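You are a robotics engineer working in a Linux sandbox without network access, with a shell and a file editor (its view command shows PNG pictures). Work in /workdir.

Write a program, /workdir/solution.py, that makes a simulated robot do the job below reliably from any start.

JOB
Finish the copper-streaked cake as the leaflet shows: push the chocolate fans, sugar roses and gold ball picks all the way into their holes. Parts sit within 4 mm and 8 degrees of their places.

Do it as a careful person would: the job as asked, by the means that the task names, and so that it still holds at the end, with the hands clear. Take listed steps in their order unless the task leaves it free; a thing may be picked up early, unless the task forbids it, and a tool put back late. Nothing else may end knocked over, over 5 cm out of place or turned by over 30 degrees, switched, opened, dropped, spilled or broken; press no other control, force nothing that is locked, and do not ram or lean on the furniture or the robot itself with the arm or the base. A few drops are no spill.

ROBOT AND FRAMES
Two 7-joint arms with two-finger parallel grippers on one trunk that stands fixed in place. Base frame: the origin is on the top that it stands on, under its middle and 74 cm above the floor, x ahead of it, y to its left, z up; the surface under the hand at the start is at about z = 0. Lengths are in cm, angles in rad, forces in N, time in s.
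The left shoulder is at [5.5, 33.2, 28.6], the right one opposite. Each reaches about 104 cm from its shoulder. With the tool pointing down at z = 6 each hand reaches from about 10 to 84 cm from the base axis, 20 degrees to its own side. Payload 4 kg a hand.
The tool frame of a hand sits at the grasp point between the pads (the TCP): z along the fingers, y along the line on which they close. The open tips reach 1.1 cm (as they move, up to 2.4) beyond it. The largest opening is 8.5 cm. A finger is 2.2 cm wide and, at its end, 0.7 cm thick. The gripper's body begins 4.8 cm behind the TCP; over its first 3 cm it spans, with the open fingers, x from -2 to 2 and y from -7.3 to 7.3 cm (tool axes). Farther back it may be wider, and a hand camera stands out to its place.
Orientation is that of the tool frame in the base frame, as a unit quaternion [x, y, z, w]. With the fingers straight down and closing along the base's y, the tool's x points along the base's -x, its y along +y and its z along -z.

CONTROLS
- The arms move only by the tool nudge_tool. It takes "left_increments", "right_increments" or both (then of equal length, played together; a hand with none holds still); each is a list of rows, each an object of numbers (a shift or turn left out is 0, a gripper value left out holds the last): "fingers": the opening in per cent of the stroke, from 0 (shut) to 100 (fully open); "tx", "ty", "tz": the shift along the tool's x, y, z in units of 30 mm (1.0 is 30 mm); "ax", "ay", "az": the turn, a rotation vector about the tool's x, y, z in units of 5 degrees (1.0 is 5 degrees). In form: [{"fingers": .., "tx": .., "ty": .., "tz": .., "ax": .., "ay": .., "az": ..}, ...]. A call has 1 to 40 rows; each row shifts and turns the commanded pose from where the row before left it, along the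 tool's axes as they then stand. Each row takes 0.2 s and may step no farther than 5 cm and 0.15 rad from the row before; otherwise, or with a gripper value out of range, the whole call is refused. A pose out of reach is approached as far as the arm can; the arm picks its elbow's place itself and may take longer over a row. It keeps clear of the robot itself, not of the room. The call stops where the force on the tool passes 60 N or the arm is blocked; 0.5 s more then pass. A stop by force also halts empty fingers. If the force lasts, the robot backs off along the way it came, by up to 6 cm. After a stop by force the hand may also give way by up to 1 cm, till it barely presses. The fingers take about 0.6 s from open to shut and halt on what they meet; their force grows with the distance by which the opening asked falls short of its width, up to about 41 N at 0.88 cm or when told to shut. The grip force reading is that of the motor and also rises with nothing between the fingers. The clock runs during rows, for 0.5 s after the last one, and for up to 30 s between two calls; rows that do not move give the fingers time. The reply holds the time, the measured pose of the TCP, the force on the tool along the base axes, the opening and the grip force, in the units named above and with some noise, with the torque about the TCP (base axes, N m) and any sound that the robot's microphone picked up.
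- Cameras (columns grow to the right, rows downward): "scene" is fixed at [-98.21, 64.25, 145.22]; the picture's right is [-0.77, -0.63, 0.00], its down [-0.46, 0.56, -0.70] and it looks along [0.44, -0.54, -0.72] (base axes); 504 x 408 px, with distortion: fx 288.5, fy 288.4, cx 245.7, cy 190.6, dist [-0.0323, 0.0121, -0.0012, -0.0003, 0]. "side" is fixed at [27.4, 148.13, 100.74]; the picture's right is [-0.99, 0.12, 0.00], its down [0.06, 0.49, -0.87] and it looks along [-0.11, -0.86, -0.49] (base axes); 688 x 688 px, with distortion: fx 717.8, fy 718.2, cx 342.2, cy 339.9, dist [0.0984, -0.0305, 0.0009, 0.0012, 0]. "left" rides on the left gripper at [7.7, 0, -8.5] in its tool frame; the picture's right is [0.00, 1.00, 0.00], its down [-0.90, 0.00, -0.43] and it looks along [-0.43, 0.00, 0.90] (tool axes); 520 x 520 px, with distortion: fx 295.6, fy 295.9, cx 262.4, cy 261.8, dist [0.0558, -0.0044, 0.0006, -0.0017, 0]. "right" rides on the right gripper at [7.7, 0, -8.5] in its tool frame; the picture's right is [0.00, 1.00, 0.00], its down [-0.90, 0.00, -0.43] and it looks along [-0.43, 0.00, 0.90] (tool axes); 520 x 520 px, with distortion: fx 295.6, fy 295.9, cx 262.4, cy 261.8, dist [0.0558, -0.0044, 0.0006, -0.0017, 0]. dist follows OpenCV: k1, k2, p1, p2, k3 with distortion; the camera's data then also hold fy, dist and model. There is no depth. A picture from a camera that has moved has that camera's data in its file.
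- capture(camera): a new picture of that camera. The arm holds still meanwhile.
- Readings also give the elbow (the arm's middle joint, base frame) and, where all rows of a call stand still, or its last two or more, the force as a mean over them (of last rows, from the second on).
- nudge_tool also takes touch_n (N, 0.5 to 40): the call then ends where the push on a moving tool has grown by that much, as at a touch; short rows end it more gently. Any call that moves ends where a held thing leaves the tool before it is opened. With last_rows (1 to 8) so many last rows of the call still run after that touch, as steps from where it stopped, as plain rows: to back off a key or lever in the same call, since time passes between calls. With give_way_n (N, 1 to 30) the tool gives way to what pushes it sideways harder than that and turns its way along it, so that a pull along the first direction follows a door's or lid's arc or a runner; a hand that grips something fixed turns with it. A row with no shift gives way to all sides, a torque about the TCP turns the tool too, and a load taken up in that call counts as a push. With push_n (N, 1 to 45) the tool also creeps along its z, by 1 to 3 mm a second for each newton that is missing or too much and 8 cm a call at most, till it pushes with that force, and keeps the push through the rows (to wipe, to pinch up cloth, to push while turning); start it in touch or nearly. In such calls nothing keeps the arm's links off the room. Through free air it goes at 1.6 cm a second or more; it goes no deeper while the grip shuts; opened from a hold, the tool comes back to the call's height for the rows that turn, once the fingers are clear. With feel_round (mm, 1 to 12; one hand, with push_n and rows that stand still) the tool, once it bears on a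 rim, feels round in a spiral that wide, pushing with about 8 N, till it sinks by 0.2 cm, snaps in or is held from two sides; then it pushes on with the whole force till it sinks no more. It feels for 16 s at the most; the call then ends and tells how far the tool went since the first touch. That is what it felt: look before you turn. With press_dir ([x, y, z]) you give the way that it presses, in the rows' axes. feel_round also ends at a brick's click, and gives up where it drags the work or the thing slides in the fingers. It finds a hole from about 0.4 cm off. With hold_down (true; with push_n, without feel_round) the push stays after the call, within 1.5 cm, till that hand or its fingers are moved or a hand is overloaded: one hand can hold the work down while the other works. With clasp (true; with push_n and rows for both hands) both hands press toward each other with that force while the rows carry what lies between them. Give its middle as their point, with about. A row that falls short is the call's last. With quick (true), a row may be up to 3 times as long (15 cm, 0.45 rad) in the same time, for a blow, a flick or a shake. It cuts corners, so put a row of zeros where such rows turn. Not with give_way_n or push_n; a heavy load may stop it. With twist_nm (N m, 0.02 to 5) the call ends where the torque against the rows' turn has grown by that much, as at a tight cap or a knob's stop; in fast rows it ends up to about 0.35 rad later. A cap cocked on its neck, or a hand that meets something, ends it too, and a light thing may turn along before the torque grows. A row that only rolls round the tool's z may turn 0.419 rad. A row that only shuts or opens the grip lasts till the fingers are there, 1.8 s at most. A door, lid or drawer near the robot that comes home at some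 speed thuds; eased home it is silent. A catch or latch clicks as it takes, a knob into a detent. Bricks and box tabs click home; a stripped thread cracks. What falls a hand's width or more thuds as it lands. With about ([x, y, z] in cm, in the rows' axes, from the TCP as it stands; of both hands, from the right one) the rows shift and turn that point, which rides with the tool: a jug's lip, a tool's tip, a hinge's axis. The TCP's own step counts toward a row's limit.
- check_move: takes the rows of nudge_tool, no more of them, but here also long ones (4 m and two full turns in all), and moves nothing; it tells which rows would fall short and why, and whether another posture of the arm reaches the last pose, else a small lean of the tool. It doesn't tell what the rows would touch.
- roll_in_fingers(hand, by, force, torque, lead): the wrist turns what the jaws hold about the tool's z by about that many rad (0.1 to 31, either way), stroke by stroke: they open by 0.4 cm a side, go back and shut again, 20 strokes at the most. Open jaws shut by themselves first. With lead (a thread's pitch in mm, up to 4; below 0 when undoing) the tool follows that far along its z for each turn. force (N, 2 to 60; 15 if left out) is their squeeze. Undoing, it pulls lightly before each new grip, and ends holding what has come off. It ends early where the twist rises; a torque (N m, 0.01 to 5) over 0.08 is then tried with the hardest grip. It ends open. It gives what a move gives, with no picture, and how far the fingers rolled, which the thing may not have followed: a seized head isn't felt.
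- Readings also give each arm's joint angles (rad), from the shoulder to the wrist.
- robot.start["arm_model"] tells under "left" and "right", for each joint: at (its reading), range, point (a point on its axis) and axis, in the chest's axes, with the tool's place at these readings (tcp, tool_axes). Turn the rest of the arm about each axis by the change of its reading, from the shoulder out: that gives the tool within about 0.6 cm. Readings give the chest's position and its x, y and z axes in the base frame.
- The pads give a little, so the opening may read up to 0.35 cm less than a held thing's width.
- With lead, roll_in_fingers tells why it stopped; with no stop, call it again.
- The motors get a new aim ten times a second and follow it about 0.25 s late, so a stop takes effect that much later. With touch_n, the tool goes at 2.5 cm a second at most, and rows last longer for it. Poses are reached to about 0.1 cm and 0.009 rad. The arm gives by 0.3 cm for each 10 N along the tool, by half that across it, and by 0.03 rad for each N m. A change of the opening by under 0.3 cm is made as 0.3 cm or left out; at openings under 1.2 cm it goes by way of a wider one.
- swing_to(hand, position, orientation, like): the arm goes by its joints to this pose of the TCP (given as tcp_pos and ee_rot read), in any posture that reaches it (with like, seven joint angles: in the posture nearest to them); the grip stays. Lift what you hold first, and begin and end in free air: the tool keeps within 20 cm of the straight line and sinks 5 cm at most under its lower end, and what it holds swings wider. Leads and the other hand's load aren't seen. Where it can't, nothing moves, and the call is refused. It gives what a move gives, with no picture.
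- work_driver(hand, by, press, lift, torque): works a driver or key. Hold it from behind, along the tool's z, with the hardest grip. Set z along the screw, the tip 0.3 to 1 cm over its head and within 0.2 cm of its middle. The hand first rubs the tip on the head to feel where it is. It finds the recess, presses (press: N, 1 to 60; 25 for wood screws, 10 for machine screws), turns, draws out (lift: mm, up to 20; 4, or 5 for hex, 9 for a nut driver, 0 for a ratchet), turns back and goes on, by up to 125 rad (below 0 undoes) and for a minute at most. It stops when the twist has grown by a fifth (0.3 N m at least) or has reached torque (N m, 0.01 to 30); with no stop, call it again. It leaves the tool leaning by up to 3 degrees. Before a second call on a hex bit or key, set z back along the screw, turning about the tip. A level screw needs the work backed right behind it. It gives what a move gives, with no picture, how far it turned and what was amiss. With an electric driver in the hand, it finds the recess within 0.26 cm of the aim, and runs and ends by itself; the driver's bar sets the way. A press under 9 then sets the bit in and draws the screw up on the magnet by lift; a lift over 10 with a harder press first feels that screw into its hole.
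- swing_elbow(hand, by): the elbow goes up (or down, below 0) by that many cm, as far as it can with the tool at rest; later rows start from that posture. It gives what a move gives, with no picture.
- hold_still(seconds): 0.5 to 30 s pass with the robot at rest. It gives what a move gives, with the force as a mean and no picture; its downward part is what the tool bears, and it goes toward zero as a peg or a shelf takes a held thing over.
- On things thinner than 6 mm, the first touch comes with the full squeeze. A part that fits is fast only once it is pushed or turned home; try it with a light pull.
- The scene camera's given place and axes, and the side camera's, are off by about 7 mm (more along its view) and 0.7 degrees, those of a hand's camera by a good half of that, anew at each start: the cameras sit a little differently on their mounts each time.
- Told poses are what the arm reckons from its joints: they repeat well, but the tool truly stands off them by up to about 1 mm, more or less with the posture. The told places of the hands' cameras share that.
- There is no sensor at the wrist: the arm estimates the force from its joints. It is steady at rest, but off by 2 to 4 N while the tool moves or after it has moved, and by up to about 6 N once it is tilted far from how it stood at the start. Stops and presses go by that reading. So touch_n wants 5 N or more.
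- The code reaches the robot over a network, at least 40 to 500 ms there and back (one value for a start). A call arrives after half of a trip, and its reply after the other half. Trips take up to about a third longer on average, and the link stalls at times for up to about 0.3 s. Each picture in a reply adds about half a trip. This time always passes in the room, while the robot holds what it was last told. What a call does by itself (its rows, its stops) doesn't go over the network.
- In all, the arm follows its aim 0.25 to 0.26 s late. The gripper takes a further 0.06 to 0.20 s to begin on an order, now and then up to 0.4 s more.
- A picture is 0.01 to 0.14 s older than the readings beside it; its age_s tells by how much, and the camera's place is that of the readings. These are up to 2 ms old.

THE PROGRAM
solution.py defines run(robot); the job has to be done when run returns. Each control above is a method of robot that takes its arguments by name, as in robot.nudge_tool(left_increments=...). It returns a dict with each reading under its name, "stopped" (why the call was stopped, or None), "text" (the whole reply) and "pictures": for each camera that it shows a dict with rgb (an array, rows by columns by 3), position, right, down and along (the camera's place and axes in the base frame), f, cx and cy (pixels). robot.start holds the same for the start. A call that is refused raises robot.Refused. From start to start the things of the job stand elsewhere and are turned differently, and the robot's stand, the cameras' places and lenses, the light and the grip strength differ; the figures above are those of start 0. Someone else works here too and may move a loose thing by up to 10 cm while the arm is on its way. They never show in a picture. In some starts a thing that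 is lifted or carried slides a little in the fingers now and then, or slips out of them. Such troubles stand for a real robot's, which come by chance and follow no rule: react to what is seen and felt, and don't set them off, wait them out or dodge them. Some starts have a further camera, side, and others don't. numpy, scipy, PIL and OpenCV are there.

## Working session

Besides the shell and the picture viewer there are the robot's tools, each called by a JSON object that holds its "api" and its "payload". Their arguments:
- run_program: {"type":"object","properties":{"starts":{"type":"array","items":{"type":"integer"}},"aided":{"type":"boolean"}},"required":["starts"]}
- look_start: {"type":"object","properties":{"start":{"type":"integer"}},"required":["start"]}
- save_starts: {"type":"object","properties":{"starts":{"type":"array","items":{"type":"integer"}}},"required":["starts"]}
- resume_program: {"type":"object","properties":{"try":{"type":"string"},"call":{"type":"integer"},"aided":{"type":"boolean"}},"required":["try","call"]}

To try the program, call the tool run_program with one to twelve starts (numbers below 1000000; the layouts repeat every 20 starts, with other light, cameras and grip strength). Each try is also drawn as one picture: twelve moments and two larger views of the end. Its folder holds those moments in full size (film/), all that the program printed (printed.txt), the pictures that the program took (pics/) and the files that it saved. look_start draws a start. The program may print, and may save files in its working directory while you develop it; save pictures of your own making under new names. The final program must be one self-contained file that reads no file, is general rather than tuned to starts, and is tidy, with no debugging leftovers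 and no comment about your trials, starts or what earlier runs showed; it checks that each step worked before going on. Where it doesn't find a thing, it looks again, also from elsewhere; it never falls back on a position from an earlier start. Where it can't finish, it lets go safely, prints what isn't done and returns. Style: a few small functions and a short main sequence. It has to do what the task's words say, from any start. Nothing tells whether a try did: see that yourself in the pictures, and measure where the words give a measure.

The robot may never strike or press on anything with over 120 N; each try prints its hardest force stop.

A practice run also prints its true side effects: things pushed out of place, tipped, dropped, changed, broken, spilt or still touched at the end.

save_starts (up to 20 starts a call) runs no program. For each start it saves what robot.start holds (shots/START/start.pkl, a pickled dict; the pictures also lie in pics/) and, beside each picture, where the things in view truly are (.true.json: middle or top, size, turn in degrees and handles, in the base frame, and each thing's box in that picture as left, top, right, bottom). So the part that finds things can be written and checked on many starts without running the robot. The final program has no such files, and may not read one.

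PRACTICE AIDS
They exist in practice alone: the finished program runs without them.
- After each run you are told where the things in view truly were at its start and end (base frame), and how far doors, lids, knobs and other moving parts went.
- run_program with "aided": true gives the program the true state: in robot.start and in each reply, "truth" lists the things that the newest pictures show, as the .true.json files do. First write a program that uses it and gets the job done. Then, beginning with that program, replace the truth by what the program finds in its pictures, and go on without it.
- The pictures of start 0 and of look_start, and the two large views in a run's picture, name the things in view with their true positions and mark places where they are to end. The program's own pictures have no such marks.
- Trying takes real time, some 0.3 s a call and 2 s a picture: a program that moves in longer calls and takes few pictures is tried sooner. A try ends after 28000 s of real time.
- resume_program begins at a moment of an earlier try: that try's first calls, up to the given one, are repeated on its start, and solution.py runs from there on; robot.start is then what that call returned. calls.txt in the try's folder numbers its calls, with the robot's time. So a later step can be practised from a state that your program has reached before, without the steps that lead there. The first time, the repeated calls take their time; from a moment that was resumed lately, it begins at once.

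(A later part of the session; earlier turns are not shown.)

{"api": "run_program", "payload": {"starts": [500,501,502,503,504,505,506,507,508,509]}}

```text
start 500: the program ran to its end; ended at 653 s after 525 calls; force stops 0; side effects: none; picture: runs/038_start500/film.png
truly, at the start (base frame, cm): copper-streaked cake middle [29.2, 30.0, 10.4], turned -90.0 degrees; copper chocolate fan middle [24.1, 7.0, 5.3], turned -90.0 degrees; copper chocolate fan middle [24.1, -2.0, 5.3], turned -90.0 degrees; large gold ball pick middle [23.9, 65.1, 4.3], turned -90.0 degrees; large gold ball pick middle [24.0, 58.1, 4.3], turned -90.0 degrees; white sugar rose middle [18.4, 9.5, 3.9], turned -90.0 degrees; pink sugar rose middle [18.6, 2.6, 3.9], turned -90.0 degrees; pink sugar rose middle [18.6, -4.4, 3.9], turned -90.0 degrees; small gold ball pick middle [23.9, 51.0, 3.7], turned -90.0 degrees; small gold ball pick middle [18.5, 49.1, 3.7], turned -90.0 degrees; small gold ball pick middle [18.5, 54.9, 3.7], turned -90.0 degrees; small gold ball pick middle [18.5, 60.7, 3.7], turned -90.0 degrees; small gold ball pick middle [18.5, 66.5, 3.7], turned -90.0 degrees; cake topper leaflet middle [60.0, -5.4, 13.3], turned -89.0 degrees; low turntable platter middle [29.2, 30.0, 3.7], turned to -0.0 degrees (shut 0.0, open 360.0); cake topper board middle [31.7, 30.0, 1.7], turned -90.0 degrees
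truly, at the end (base frame, cm): copper-streaked cake middle [29.2, 30.0, 10.4], turned -89.0 degrees; copper chocolate fan middle [35.0, 26.8, 17.8], turned -117.0 degrees; copper chocolate fan middle [34.9, 33.4, 17.8], turned -62.0 degrees; large gold ball pick middle [30.3, 36.8, 16.8], turned -89.0 degrees; large gold ball pick middle [30.4, 27.7, 16.8], turned -87.0 degrees; white sugar rose middle [30.2, 32.3, 16.4], turned -86.0 degrees; pink sugar rose middle [29.9, 23.1, 16.4], turned -87.0 degrees; pink sugar rose middle [25.3, 35.7, 16.4], turned -87.0 degrees; small gold ball pick middle [21.7, 32.5, 16.2], turned -88.0 degrees; small gold ball pick middle [20.2, 25.8, 12.2], turned -64.0 degrees; small gold ball pick middle [20.0, 33.6, 9.8], turned -111.0 degrees; small gold ball pick middle [25.3, 24.6, 16.2], turned -89.0 degrees; small gold ball pick middle [25.4, 30.8, 16.2], turned -84.0 degrees; low turntable platter middle [29.2, 30.0, 3.7], turned to 0.8 degrees (shut 0.0, open 360.0); cake topper board middle [31.7, 30.0, 1.7], turned -90.0 degrees; cake topper leaflet middle [60.0, -5.4, 13.3], turned -89.0 degrees
truly, parts that move: low turntable platter turns from 0 (shut) to 360 (open) degrees: -0 at the start, -77.4 to 0.8 on the way, 0.8 at the end

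start 501: the program ran to its end; ended at 644 s after 523 calls; force stops 0; side effects: none; picture: runs/038_start501/film.png
truly, at the start (base frame, cm): copper-streaked cake middle [29.2, 30.0, 10.4], turned -90.0 degrees; copper chocolate fan middle [24.1, 7.0, 5.3], turned -90.0 degrees; copper chocolate fan middle [24.1, -2.0, 5.3], turned -90.0 degrees; large gold ball pick middle [23.9, 65.1, 4.3], turned -90.0 degrees; large gold ball pick middle [24.0, 58.1, 4.3], turned -90.0 degrees; white sugar rose middle [18.4, 9.5, 3.9], turned -90.0 degrees; pink sugar rose middle [18.6, 2.6, 3.9], turned -90.0 degrees; pink sugar rose middle [18.6, -4.4, 3.9], turned -90.0 degrees; small gold ball pick middle [23.9, 51.0, 3.7], turned -90.0 degrees; small gold ball pick middle [18.5, 49.1, 3.7], turned -90.0 degrees; small gold ball pick middle [18.5, 54.9, 3.7], turned -90.0 degrees; small gold ball pick middle [18.5, 60.7, 3.7], turned -90.0 degrees; small gold ball pick middle [18.5, 66.5, 3.7], turned -90.0 degrees; cake topper leaflet middle [60.8, -3.7, 13.3], turned -90.0 degrees; low turntable platter middle [29.2, 30.0, 3.7], turned to -0.0 degrees (shut 0.0, open 360.0); low turntable middle [29.2, 30.0, 2.1], turned -90.0 degrees
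truly, at the end (base frame, cm): copper-streaked cake middle [29.2, 30.0, 10.4], turned -90.0 degrees; copper chocolate fan middle [35.0, 26.7, 17.8], turned -118.0 degrees; copper chocolate fan middle [35.0, 33.3, 17.8], turned -62.0 degrees; large gold ball pick middle [30.4, 36.7, 16.8], turned -90.0 degrees; large gold ball pick middle [30.4, 27.6, 16.8], turned -89.0 degrees; white sugar rose middle [30.2, 32.3, 16.4], turned -89.0 degrees; pink sugar rose middle [29.8, 23.1, 16.4], turned -88.0 degrees; pink sugar rose middle [25.4, 35.8, 16.4], turned -88.0 degrees; small gold ball pick middle [21.8, 32.6, 16.2], turned -90.0 degrees; small gold ball pick middle [20.1, 25.9, 12.2], turned -64.0 degrees; small gold ball pick middle [20.0, 33.7, 9.8], turned -111.0 degrees; small gold ball pick middle [25.2, 24.6, 16.2], turned -88.0 degrees; small gold ball pick middle [25.4, 30.8, 16.2], turned -89.0 degrees; low turntable platter middle [29.2, 30.0, 3.7], turned to 0.1 degrees (shut 0.0, open 360.0); low turntable middle [29.2, 30.0, 2.1], turned -90.0 degrees; cake topper board middle [31.7, 30.0, 1.7], turned -90.0 degrees
truly, parts that move: low turntable platter turns from 0 (shut) to 360 (open) degrees: -0 at the start, -78.1 to 1.1 on the way, 0.1 at the end

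start 502: the program ran to its end; ended at 766 s after 541 calls; force stops 0; side effects: none; picture: runs/038_start502/film.png
truly, at the start (base frame, cm): copper-streaked cake middle [29.2, 30.0, 10.4], turned -90.0 degrees; copper chocolate fan middle [24.1, 7.0, 5.3], turned -90.0 degrees; copper chocolate fan middle [24.1, -2.0, 5.3], turned -90.0 degrees; large gold ball pick middle [23.9, 65.1, 4.3], turned -90.0 degrees; large gold ball pick middle [24.0, 58.1, 4.3], turned -90.0 degrees; white sugar rose middle [18.4, 9.5, 3.9], turned -90.0 degrees; pink sugar rose middle [18.6, 2.6, 3.9], turned -90.0 degrees; pink sugar rose middle [18.6, -4.4, 3.9], turned -90.0 degrees; small gold ball pick middle [23.9, 51.0, 3.7], turned -90.0 degrees; small gold ball pick middle [18.5, 49.1, 3.7], turned -90.0 degrees; small gold ball pick middle [18.5, 54.9, 3.7], turned -90.0 degrees; small gold ball pick middle [18.5, 60.7, 3.7], turned -90.0 degrees; small gold ball pick middle [18.5, 66.5, 3.7], turned -90.0 degrees; cake topper leaflet middle [60.9, -8.2, 13.3], turned -90.0 degrees; low turntable platter middle [29.2, 30.0, 3.7], turned to -0.0 degrees (shut 0.0, open 360.0); cake topper board middle [31.7, 30.0, 1.7], turned -90.0 degrees
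truly, at the end (base frame, cm): copper-streaked cake middle [29.2, 30.0, 10.4], turned -89.0 degrees; copper chocolate fan middle [35.0, 26.7, 17.8], turned -117.0 degrees; copper chocolate fan middle [34.9, 33.3, 17.8], turned -62.0 degrees; large gold ball pick middle [30.4, 36.8, 16.8], turned -89.0 degrees; large gold ball pick middle [30.4, 27.7, 16.8], turned -88.0 degrees; white sugar rose middle [30.2, 32.3, 16.4], turned -88.0 degrees; pink sugar rose middle [29.9, 23.0, 16.4], turned -83.0 degrees; pink sugar rose middle [25.4, 35.8, 16.4], turned -87.0 degrees; small gold ball pick middle [21.8, 32.5, 16.2], turned -90.0 degrees; small gold ball pick middle [20.2, 25.8, 12.2], turned -65.0 degrees; small gold ball pick middle [20.0, 33.6, 9.8], turned -110.0 degrees; small gold ball pick middle [25.3, 24.5, 16.2], turned -88.0 degrees; small gold ball pick middle [25.4, 30.7, 16.2], turned -84.0 degrees; low turntable platter middle [29.2, 30.0, 3.7], turned to 0.7 degrees (shut 0.0, open 360.0); cake topper board middle [31.7, 30.0, 1.7], turned -90.0 degrees; cake topper leaflet middle [60.9, -8.2, 13.3], turned -90.0 degrees
truly, parts that move: low turntable platter turns from 0 (shut) to 360 (open) degrees: -0 at the start, -76.2 to 0.7 on the way, 0.7 at the end
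large ball pick: the part has slid in the fingers; trying again
large ball pick: the part has slid in the fingers; trying again

start 503: the program ran to its end; ended at 831 s after 612 calls; force stops 0; side effects: none; picture: runs/038_start503/film.png
truly, at the start (base frame, cm): copper-streaked cake middle [29.2, 30.0, 10.4], turned -90.0 degrees; copper chocolate fan middle [24.1, 7.0, 5.3], turned -90.0 degrees; copper chocolate fan middle [24.1, -2.0, 5.3], turned -90.0 degrees; large gold ball pick middle [23.9, 65.1, 4.3], turned -90.0 degrees; large gold ball pick middle [24.0, 58.1, 4.3], turned -90.0 degrees; white sugar rose middle [18.4, 9.5, 3.9], turned -90.0 degrees; pink sugar rose middle [18.6, 2.6, 3.9], turned -90.0 degrees; small gold ball pick middle [23.9, 51.0, 3.7], turned -90.0 degrees; small gold ball pick middle [18.5, 49.1, 3.7], turned -90.0 degrees; small gold ball pick middle [18.5, 54.9, 3.7], turned -90.0 degrees; small gold ball pick middle [18.5, 60.7, 3.7], turned -90.0 degrees; small gold ball pick middle [18.5, 66.5, 3.7], turned -90.0 degrees; cake topper leaflet middle [60.0, -2.8, 13.3], turned -90.0 degrees; low turntable platter middle [29.2, 30.0, 3.7], turned to -0.0 degrees (shut 0.0, open 360.0); cake topper board middle [31.7, 30.0, 1.7], turned -90.0 degrees
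truly, at the end (base frame, cm): copper-streaked cake middle [29.2, 30.0, 10.4], turned -90.0 degrees; copper chocolate fan middle [35.0, 26.7, 17.8], turned -118.0 degrees; copper chocolate fan middle [34.9, 33.4, 17.8], turned -61.0 degrees; large gold ball pick middle [30.3, 36.8, 16.8], turned -90.0 degrees; large gold ball pick middle [30.4, 27.7, 16.8], turned -90.0 degrees; white sugar rose middle [30.2, 32.3, 16.4], turned -91.0 degrees; pink sugar rose middle [29.8, 23.1, 16.4], turned -87.0 degrees; pink sugar rose middle [25.4, 35.7, 16.4], turned -80.0 degrees; small gold ball pick middle [21.7, 32.5, 16.2], turned -89.0 degrees; small gold ball pick middle [20.1, 25.9, 12.2], turned -65.0 degrees; small gold ball pick middle [20.0, 33.7, 9.8], turned -112.0 degrees; small gold ball pick middle [25.2, 24.6, 16.2], turned -89.0 degrees; small gold ball pick middle [25.4, 30.8, 16.2], turned -85.0 degrees; low turntable platter middle [29.2, 30.0, 3.7], turned to 0.4 degrees (shut 0.0, open 360.0); cake topper board middle [31.7, 30.0, 1.7], turned -90.0 degrees; cake topper leaflet middle [60.0, -2.8, 13.3], turned -90.0 degrees
truly, parts that move: low turntable platter turns from 0 (shut) to 360 (open) degrees: -0 at the start, -77.2 to 1.6 on the way, 0.4 at the end
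chocolate fan: the stem meets resistance; trying again
chocolate fan: the part has slid in the fingers; trying again
chocolate fan: the part has slid in the fingers; trying again
large ball pick: the part has slid in the fingers; trying again
large ball pick: the part has slid in the fingers; trying again
pink rose: the part has slid in the fingers; trying again
small ball pick: the part has slid in the fingers; trying again
small ball pick: the part has slid in the fingers; trying again

start 504: the program ran to its end; ended at 769 s after 560 calls; force stops 0; side effects: none; picture: runs/038_start504/film.png
truly, at the start (base frame, cm): copper-streaked cake middle [29.2, 30.0, 10.4], turned -90.0 degrees; copper chocolate fan middle [24.1, 7.0, 5.3], turned -90.0 degrees; copper chocolate fan middle [24.1, -2.0, 5.3], turned -90.0 degrees; large gold ball pick middle [23.9, 65.1, 4.3], turned -90.0 degrees; large gold ball pick middle [24.0, 58.1, 4.3], turned -90.0 degrees; white sugar rose middle [18.4, 9.5, 3.9], turned -90.0 degrees; pink sugar rose middle [18.6, 2.6, 3.9], turned -90.0 degrees; pink sugar rose middle [18.6, -4.4, 3.9], turned -90.0 degrees; small gold ball pick middle [23.9, 51.0, 3.7], turned -90.0 degrees; small gold ball pick middle [18.5, 49.1, 3.7], turned -90.0 degrees; small gold ball pick middle [18.5, 54.9, 3.7], turned -90.0 degrees; small gold ball pick middle [18.5, 60.7, 3.7], turned -90.0 degrees; small gold ball pick middle [18.5, 66.5, 3.7], turned -90.0 degrees; cake topper leaflet middle [60.0, -1.1, 13.3], turned -90.0 degrees; low turntable platter middle [29.2, 30.0, 3.7], turned to -0.0 degrees (shut 0.0, open 360.0); cake topper board middle [31.7, 30.0, 1.7], turned -90.0 degrees
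truly, at the end (base frame, cm): copper-streaked cake middle [29.4, 30.0, 10.4], turned -87.0 degrees; copper chocolate fan middle [35.3, 27.0, 17.8], turned -115.0 degrees; copper chocolate fan middle [35.0, 33.6, 17.8], turned -59.0 degrees; large gold ball pick middle [30.3, 36.9, 16.8], turned -89.0 degrees; large gold ball pick middle [30.7, 27.8, 16.8], turned -89.0 degrees; white sugar rose middle [30.2, 32.3, 16.4], turned -93.0 degrees; pink sugar rose middle [30.3, 23.1, 16.4], turned -91.0 degrees; pink sugar rose middle [25.2, 35.6, 16.4], turned -88.0 degrees; small gold ball pick middle [21.8, 32.3, 16.2], turned -91.0 degrees; small gold ball pick middle [20.5, 25.5, 12.2], turned -61.0 degrees; small gold ball pick middle [20.0, 33.3, 9.8], turned -108.0 degrees; small gold ball pick middle [25.6, 24.5, 16.2], turned -90.0 degrees; small gold ball pick middle [25.5, 30.6, 16.2], turned -91.0 degrees; low turntable platter middle [29.2, 30.0, 3.7], turned to 2.8 degrees (shut 0.0, open 360.0); cake topper board middle [31.7, 30.0, 1.7], turned -90.0 degrees; cake topper leaflet middle [60.0, -1.1, 13.3], turned -90.0 degrees
truly, parts that move: low turntable platter turns from 0 (shut) to 360 (open) degrees: -0 at the start, -79.8 to 5 on the way, 2.8 at the end
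chocolate fan: the stem meets resistance; trying again
small ball pick: the stem meets resistance; trying again

start 505: the program ran to its end; ended at 671 s after 525 calls; force stops 0; side effects: none; picture: runs/038_start505/film.png
truly, at the start (base frame, cm): copper-streaked cake middle [29.2, 30.0, 10.4], turned -90.0 degrees; copper chocolate fan middle [24.1, 7.0, 5.3], turned -90.0 degrees; copper chocolate fan middle [24.1, -2.0, 5.3], turned -90.0 degrees; large gold ball pick middle [23.9, 65.1, 4.3], turned -90.0 degrees; large gold ball pick middle [24.0, 58.1, 4.3], turned -90.0 degrees; white sugar rose middle [18.4, 9.5, 3.9], turned -90.0 degrees; pink sugar rose middle [18.6, 2.6, 3.9], turned -90.0 degrees; pink sugar rose middle [18.6, -4.4, 3.9], turned -90.0 degrees; small gold ball pick middle [23.9, 51.0, 3.7], turned -90.0 degrees; small gold ball pick middle [18.5, 49.1, 3.7], turned -90.0 degrees; small gold ball pick middle [18.5, 54.9, 3.7], turned -90.0 degrees; small gold ball pick middle [18.5, 60.7, 3.7], turned -90.0 degrees; small gold ball pick middle [18.5, 66.5, 3.7], turned -90.0 degrees; cake topper leaflet middle [60.2, -7.4, 13.3], turned -91.0 degrees; low turntable platter middle [29.2, 30.0, 3.7], turned to -0.0 degrees (shut 0.0, open 360.0); cake topper board middle [31.7, 30.0, 1.7], turned -90.0 degrees
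truly, at the end (base frame, cm): copper-streaked cake middle [29.1, 29.9, 10.4], turned -89.0 degrees; copper chocolate fan middle [35.0, 26.8, 17.8], turned -116.0 degrees; copper chocolate fan middle [34.9, 33.4, 17.8], turned -61.0 degrees; large gold ball pick middle [30.2, 36.8, 16.8], turned -88.0 degrees; large gold ball pick middle [30.4, 27.6, 16.8], turned -86.0 degrees; white sugar rose middle [30.0, 32.3, 16.4], turned -87.0 degrees; pink sugar rose middle [29.9, 23.0, 16.4], turned -85.0 degrees; pink sugar rose middle [25.2, 35.7, 16.4], turned -86.0 degrees; small gold ball pick middle [21.7, 32.3, 16.2], turned -88.0 degrees; small gold ball pick middle [20.2, 25.7, 12.2], turned -64.0 degrees; small gold ball pick middle [19.8, 33.4, 9.8], turned -110.0 degrees; small gold ball pick middle [25.2, 24.4, 16.2], turned -88.0 degrees; small gold ball pick middle [25.3, 30.7, 16.2], turned -84.0 degrees; low turntable platter middle [29.2, 30.0, 3.7], turned to 1.4 degrees (shut 0.0, open 360.0); cake topper board middle [31.7, 30.0, 1.7], turned -90.0 degrees; cake topper leaflet middle [60.2, -7.4, 13.3], turned -91.0 degrees
truly, parts that move: low turntable platter turns from 0 (shut) to 360 (open) degrees: -0 at the start, -76.8 to 1.4 on the way, 1.4 at the end

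start 506: the program ran to its end; ended at 928 s after 558 calls; force stops 0; side effects: none; picture: runs/038_start506/film.png
truly, at the start (base frame, cm): copper-streaked cake middle [29.2, 30.0, 10.4], turned -90.0 degrees; copper chocolate fan middle [24.1, 7.0, 5.3], turned -90.0 degrees; copper chocolate fan middle [24.1, -2.0, 5.3], turned -90.0 degrees; large gold ball pick middle [23.9, 65.1, 4.3], turned -90.0 degrees; large gold ball pick middle [24.0, 58.1, 4.3], turned -90.0 degrees; white sugar rose middle [18.4, 9.5, 3.9], turned -90.0 degrees; pink sugar rose middle [18.6, 2.6, 3.9], turned -90.0 degrees; pink sugar rose middle [18.6, -4.4, 3.9], turned -90.0 degrees; small gold ball pick middle [23.9, 51.0, 3.7], turned -90.0 degrees; small gold ball pick middle [18.5, 49.1, 3.7], turned -90.0 degrees; small gold ball pick middle [18.5, 54.9, 3.7], turned -90.0 degrees; small gold ball pick middle [18.5, 60.7, 3.7], turned -90.0 degrees; small gold ball pick middle [18.5, 66.5, 3.7], turned -90.0 degrees; cake topper leaflet middle [60.1, -7.7, 13.3], turned -89.0 degrees; low turntable platter middle [29.2, 30.0, 3.7], turned to -0.0 degrees (shut 0.0, open 360.0); cake topper board middle [31.7, 30.0, 1.7], turned -90.0 degrees
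truly, at the end (base frame, cm): copper-streaked cake middle [29.2, 30.0, 10.4], turned -89.0 degrees; copper chocolate fan middle [35.0, 26.8, 17.8], turned -117.0 degrees; copper chocolate fan middle [34.9, 33.4, 17.8], turned -61.0 degrees; large gold ball pick middle [30.4, 36.8, 16.8], turned -90.0 degrees; large gold ball pick middle [30.5, 27.8, 16.8], turned -90.0 degrees; white sugar rose middle [30.1, 32.3, 16.4], turned -79.0 degrees; pink sugar rose middle [29.9, 23.1, 16.4], turned -83.0 degrees; pink sugar rose middle [25.4, 35.8, 16.4], turned -88.0 degrees; small gold ball pick middle [21.7, 32.5, 16.2], turned -86.0 degrees; small gold ball pick middle [20.2, 25.9, 12.2], turned -64.0 degrees; small gold ball pick middle [20.0, 33.6, 9.8], turned -111.0 degrees; small gold ball pick middle [25.3, 24.5, 16.2], turned -85.0 degrees; small gold ball pick middle [25.4, 30.8, 16.2], turned -86.0 degrees; low turntable platter middle [29.2, 30.0, 3.7], turned to 0.7 degrees (shut 0.0, open 360.0); cake topper board middle [31.7, 30.0, 1.7], turned -90.0 degrees; cake topper leaflet middle [60.1, -7.7, 13.3], turned -89.0 degrees
truly, parts that move: low turntable platter turns from 0 (shut) to 360 (open) degrees: -0 at the start, -77.2 to 0.7 on the way, 0.7 at the end
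chocolate fan: the part has slid in the fingers; trying again
pink rose: the part has slid in the fingers; trying again
small ball pick: the part has slid in the fingers; trying again
small ball pick: the part has slid in the fingers; trying again

start 507: the program ran to its end; ended at 873 s after 534 calls; force stops 0; side effects: none; picture: runs/038_start507/film.png
truly, at the start (base frame, cm): copper-streaked cake middle [29.2, 30.0, 10.4], turned -90.0 degrees; copper chocolate fan middle [24.1, 7.0, 5.3], turned -90.0 degrees; copper chocolate fan middle [24.1, -2.0, 5.3], turned -90.0 degrees; large gold ball pick middle [23.9, 65.1, 4.3], turned -90.0 degrees; large gold ball pick middle [24.0, 58.1, 4.3], turned -90.0 degrees; white sugar rose middle [18.4, 9.5, 3.9], turned -90.0 degrees; pink sugar rose middle [18.6, 2.6, 3.9], turned -90.0 degrees; pink sugar rose middle [18.6, -4.4, 3.9], turned -90.0 degrees; small gold ball pick middle [23.9, 51.0, 3.7], turned -90.0 degrees; small gold ball pick middle [18.5, 49.1, 3.7], turned -90.0 degrees; small gold ball pick middle [18.5, 54.9, 3.7], turned -90.0 degrees; small gold ball pick middle [18.5, 60.7, 3.7], turned -90.0 degrees; small gold ball pick middle [18.5, 66.5, 3.7], turned -90.0 degrees; cake topper leaflet middle [60.0, -5.0, 13.3], turned -90.0 degrees; low turntable platter middle [29.2, 30.0, 3.7], turned to -0.0 degrees (shut 0.0, open 360.0); cake topper board middle [31.7, 30.0, 1.7], turned -90.0 degrees
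truly, at the end (base frame, cm): copper-streaked cake middle [29.2, 30.0, 10.4], turned -91.0 degrees; copper chocolate fan middle [35.0, 26.5, 17.8], turned -119.0 degrees; copper chocolate fan middle [35.1, 33.1, 17.8], turned -63.0 degrees; large gold ball pick middle [30.5, 36.8, 16.8], turned -91.0 degrees; large gold ball pick middle [30.4, 27.6, 16.8], turned -90.0 degrees; white sugar rose middle [30.3, 32.2, 16.4], turned -87.0 degrees; pink sugar rose middle [29.7, 23.1, 16.4], turned -86.0 degrees; pink sugar rose middle [25.6, 35.8, 16.4], turned -87.0 degrees; small gold ball pick middle [21.9, 32.7, 16.2], turned -90.0 degrees; small gold ball pick middle [20.0, 26.1, 12.2], turned -64.0 degrees; small gold ball pick middle [20.1, 33.9, 9.8], turned -111.0 degrees; small gold ball pick middle [25.1, 24.7, 16.2], turned -88.0 degrees; small gold ball pick middle [25.4, 30.8, 16.2], turned -89.0 degrees; low turntable platter middle [29.2, 30.0, 3.7], turned to -1.3 degrees (shut 0.0, open 360.0); cake topper board middle [31.7, 30.0, 1.7], turned -90.0 degrees; cake topper leaflet middle [60.0, -5.0, 13.3], turned -90.0 degrees
truly, parts that move: low turntable platter turns from 0 (shut) to 360 (open) degrees: -0 at the start, -76.4 to 0.8 on the way, -1.3 at the end
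chocolate fan: the part has slid in the fingers; trying again

start 508: the program ran to its end; ended at 873 s after 562 calls; force stops 0; side effects: none; picture: runs/038_start508/film.png
truly, at the start (base frame, cm): copper-streaked cake middle [29.2, 30.0, 10.4], turned -90.0 degrees; copper chocolate fan middle [24.1, 7.0, 5.3], turned -90.0 degrees; copper chocolate fan middle [24.1, -2.0, 5.3], turned -90.0 degrees; large gold ball pick middle [23.9, 65.1, 4.3], turned -90.0 degrees; large gold ball pick middle [24.0, 58.1, 4.3], turned -90.0 degrees; white sugar rose middle [18.4, 9.5, 3.9], turned -90.0 degrees; pink sugar rose middle [18.6, 2.6, 3.9], turned -90.0 degrees; pink sugar rose middle [18.6, -4.4, 3.9], turned -90.0 degrees; small gold ball pick middle [23.9, 51.0, 3.7], turned -90.0 degrees; small gold ball pick middle [18.5, 49.1, 3.7], turned -90.0 degrees; small gold ball pick middle [18.5, 54.9, 3.7], turned -90.0 degrees; small gold ball pick middle [18.5, 60.7, 3.7], turned -90.0 degrees; small gold ball pick middle [18.5, 66.5, 3.7], turned -90.0 degrees; cake topper leaflet middle [60.7, -1.2, 13.3], turned -91.0 degrees; low turntable platter middle [29.2, 30.0, 3.7], turned to -0.0 degrees (shut 0.0, open 360.0); low turntable middle [29.2, 30.0, 2.1], turned -90.0 degrees
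truly, at the end (base frame, cm): copper-streaked cake middle [29.2, 30.0, 10.4], turned -91.0 degrees; copper chocolate fan middle [34.9, 26.6, 17.8], turned -119.0 degrees; copper chocolate fan middle [35.0, 33.2, 17.8], turned -64.0 degrees; large gold ball pick middle [30.5, 36.8, 16.8], turned -91.0 degrees; large gold ball pick middle [30.3, 27.6, 16.8], turned -92.0 degrees; white sugar rose middle [30.2, 32.3, 16.4], turned -91.0 degrees; pink sugar rose middle [29.7, 23.1, 16.4], turned -82.0 degrees; pink sugar rose middle [25.5, 35.8, 16.4], turned -93.0 degrees; small gold ball pick middle [21.8, 32.7, 16.2], turned -92.0 degrees; small gold ball pick middle [20.0, 26.1, 12.2], turned -66.0 degrees; small gold ball pick middle [20.0, 33.9, 9.8], turned -112.0 degrees; small gold ball pick middle [25.1, 24.7, 16.2], turned -91.0 degrees; small gold ball pick middle [25.4, 30.9, 16.2], turned -88.0 degrees; low turntable platter middle [29.2, 30.0, 3.7], turned to -1.0 degrees (shut 0.0, open 360.0); low turntable middle [29.2, 30.0, 2.1], turned -90.0 degrees; cake topper board middle [31.7, 30.0, 1.7], turned -90.0 degrees
truly, parts that move: low turntable platter turns from 0 (shut) to 360 (open) degrees: -0 at the start, -76.9 to 3.3 on the way, -1 at the end
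chocolate fan: the part has slid in the fingers; trying again
chocolate fan: the part has slid in the fingers; trying again
pink rose: the part has slid in the fingers; trying again

start 509: the program ran to its end; ended at 643 s after 523 calls; force stops 0; side effects: none; picture: runs/038_start509/film.png
truly, at the start (base frame, cm): copper-streaked cake middle [29.2, 30.0, 10.4], turned -90.0 degrees; copper chocolate fan middle [24.1, 7.0, 5.3], turned -90.0 degrees; copper chocolate fan middle [24.1, -2.0, 5.3], turned -90.0 degrees; large gold ball pick middle [23.9, 65.1, 4.3], turned -90.0 degrees; large gold ball pick middle [24.0, 58.1, 4.3], turned -90.0 degrees; white sugar rose middle [18.4, 9.5, 3.9], turned -90.0 degrees; pink sugar rose middle [18.6, 2.6, 3.9], turned -90.0 degrees; pink sugar rose middle [18.6, -4.4, 3.9], turned -90.0 degrees; small gold ball pick middle [23.9, 51.0, 3.7], turned -90.0 degrees; small gold ball pick middle [18.5, 49.1, 3.7], turned -90.0 degrees; small gold ball pick middle [18.5, 54.9, 3.7], turned -90.0 degrees; small gold ball pick middle [18.5, 60.7, 3.7], turned -90.0 degrees; small gold ball pick middle [18.5, 66.5, 3.7], turned -90.0 degrees; cake topper leaflet middle [60.0, -5.5, 13.3], turned -89.0 degrees; low turntable platter middle [29.2, 30.0, 3.7], turned to -0.0 degrees (shut 0.0, open 360.0); cake topper board middle [31.7, 30.0, 1.7], turned -90.0 degrees
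truly, at the end (base frame, cm): copper-streaked cake middle [29.2, 30.0, 10.4], turned -89.0 degrees; copper chocolate fan middle [35.1, 26.8, 17.8], turned -118.0 degrees; copper chocolate fan middle [35.0, 33.4, 17.8], turned -60.0 degrees; large gold ball pick middle [30.4, 36.7, 16.8], turned -87.0 degrees; large gold ball pick middle [30.4, 27.6, 16.8], turned -87.0 degrees; white sugar rose middle [30.2, 32.3, 16.4], turned -85.0 degrees; pink sugar rose middle [30.0, 23.0, 16.4], turned -84.0 degrees; pink sugar rose middle [25.4, 35.7, 16.4], turned -87.0 degrees; small gold ball pick middle [21.8, 32.4, 16.2], turned -88.0 degrees; small gold ball pick middle [20.2, 25.8, 12.2], turned -64.0 degrees; small gold ball pick middle [20.0, 33.5, 9.8], turned -110.0 degrees; small gold ball pick middle [25.3, 24.5, 16.2], turned -87.0 degrees; small gold ball pick middle [25.4, 30.7, 16.2], turned -87.0 degrees; low turntable platter middle [29.2, 30.0, 3.7], turned to 1.0 degrees (shut 0.0, open 360.0); cake topper board middle [31.7, 30.0, 1.7], turned -90.0 degrees; cake topper leaflet middle [60.0, -5.5, 13.3], turned -89.0 degrees
truly, parts that move: low turntable platter turns from 0 (shut) to 360 (open) degrees: -0 at the start, -78.3 to 1 on the way, 1 at the end
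```

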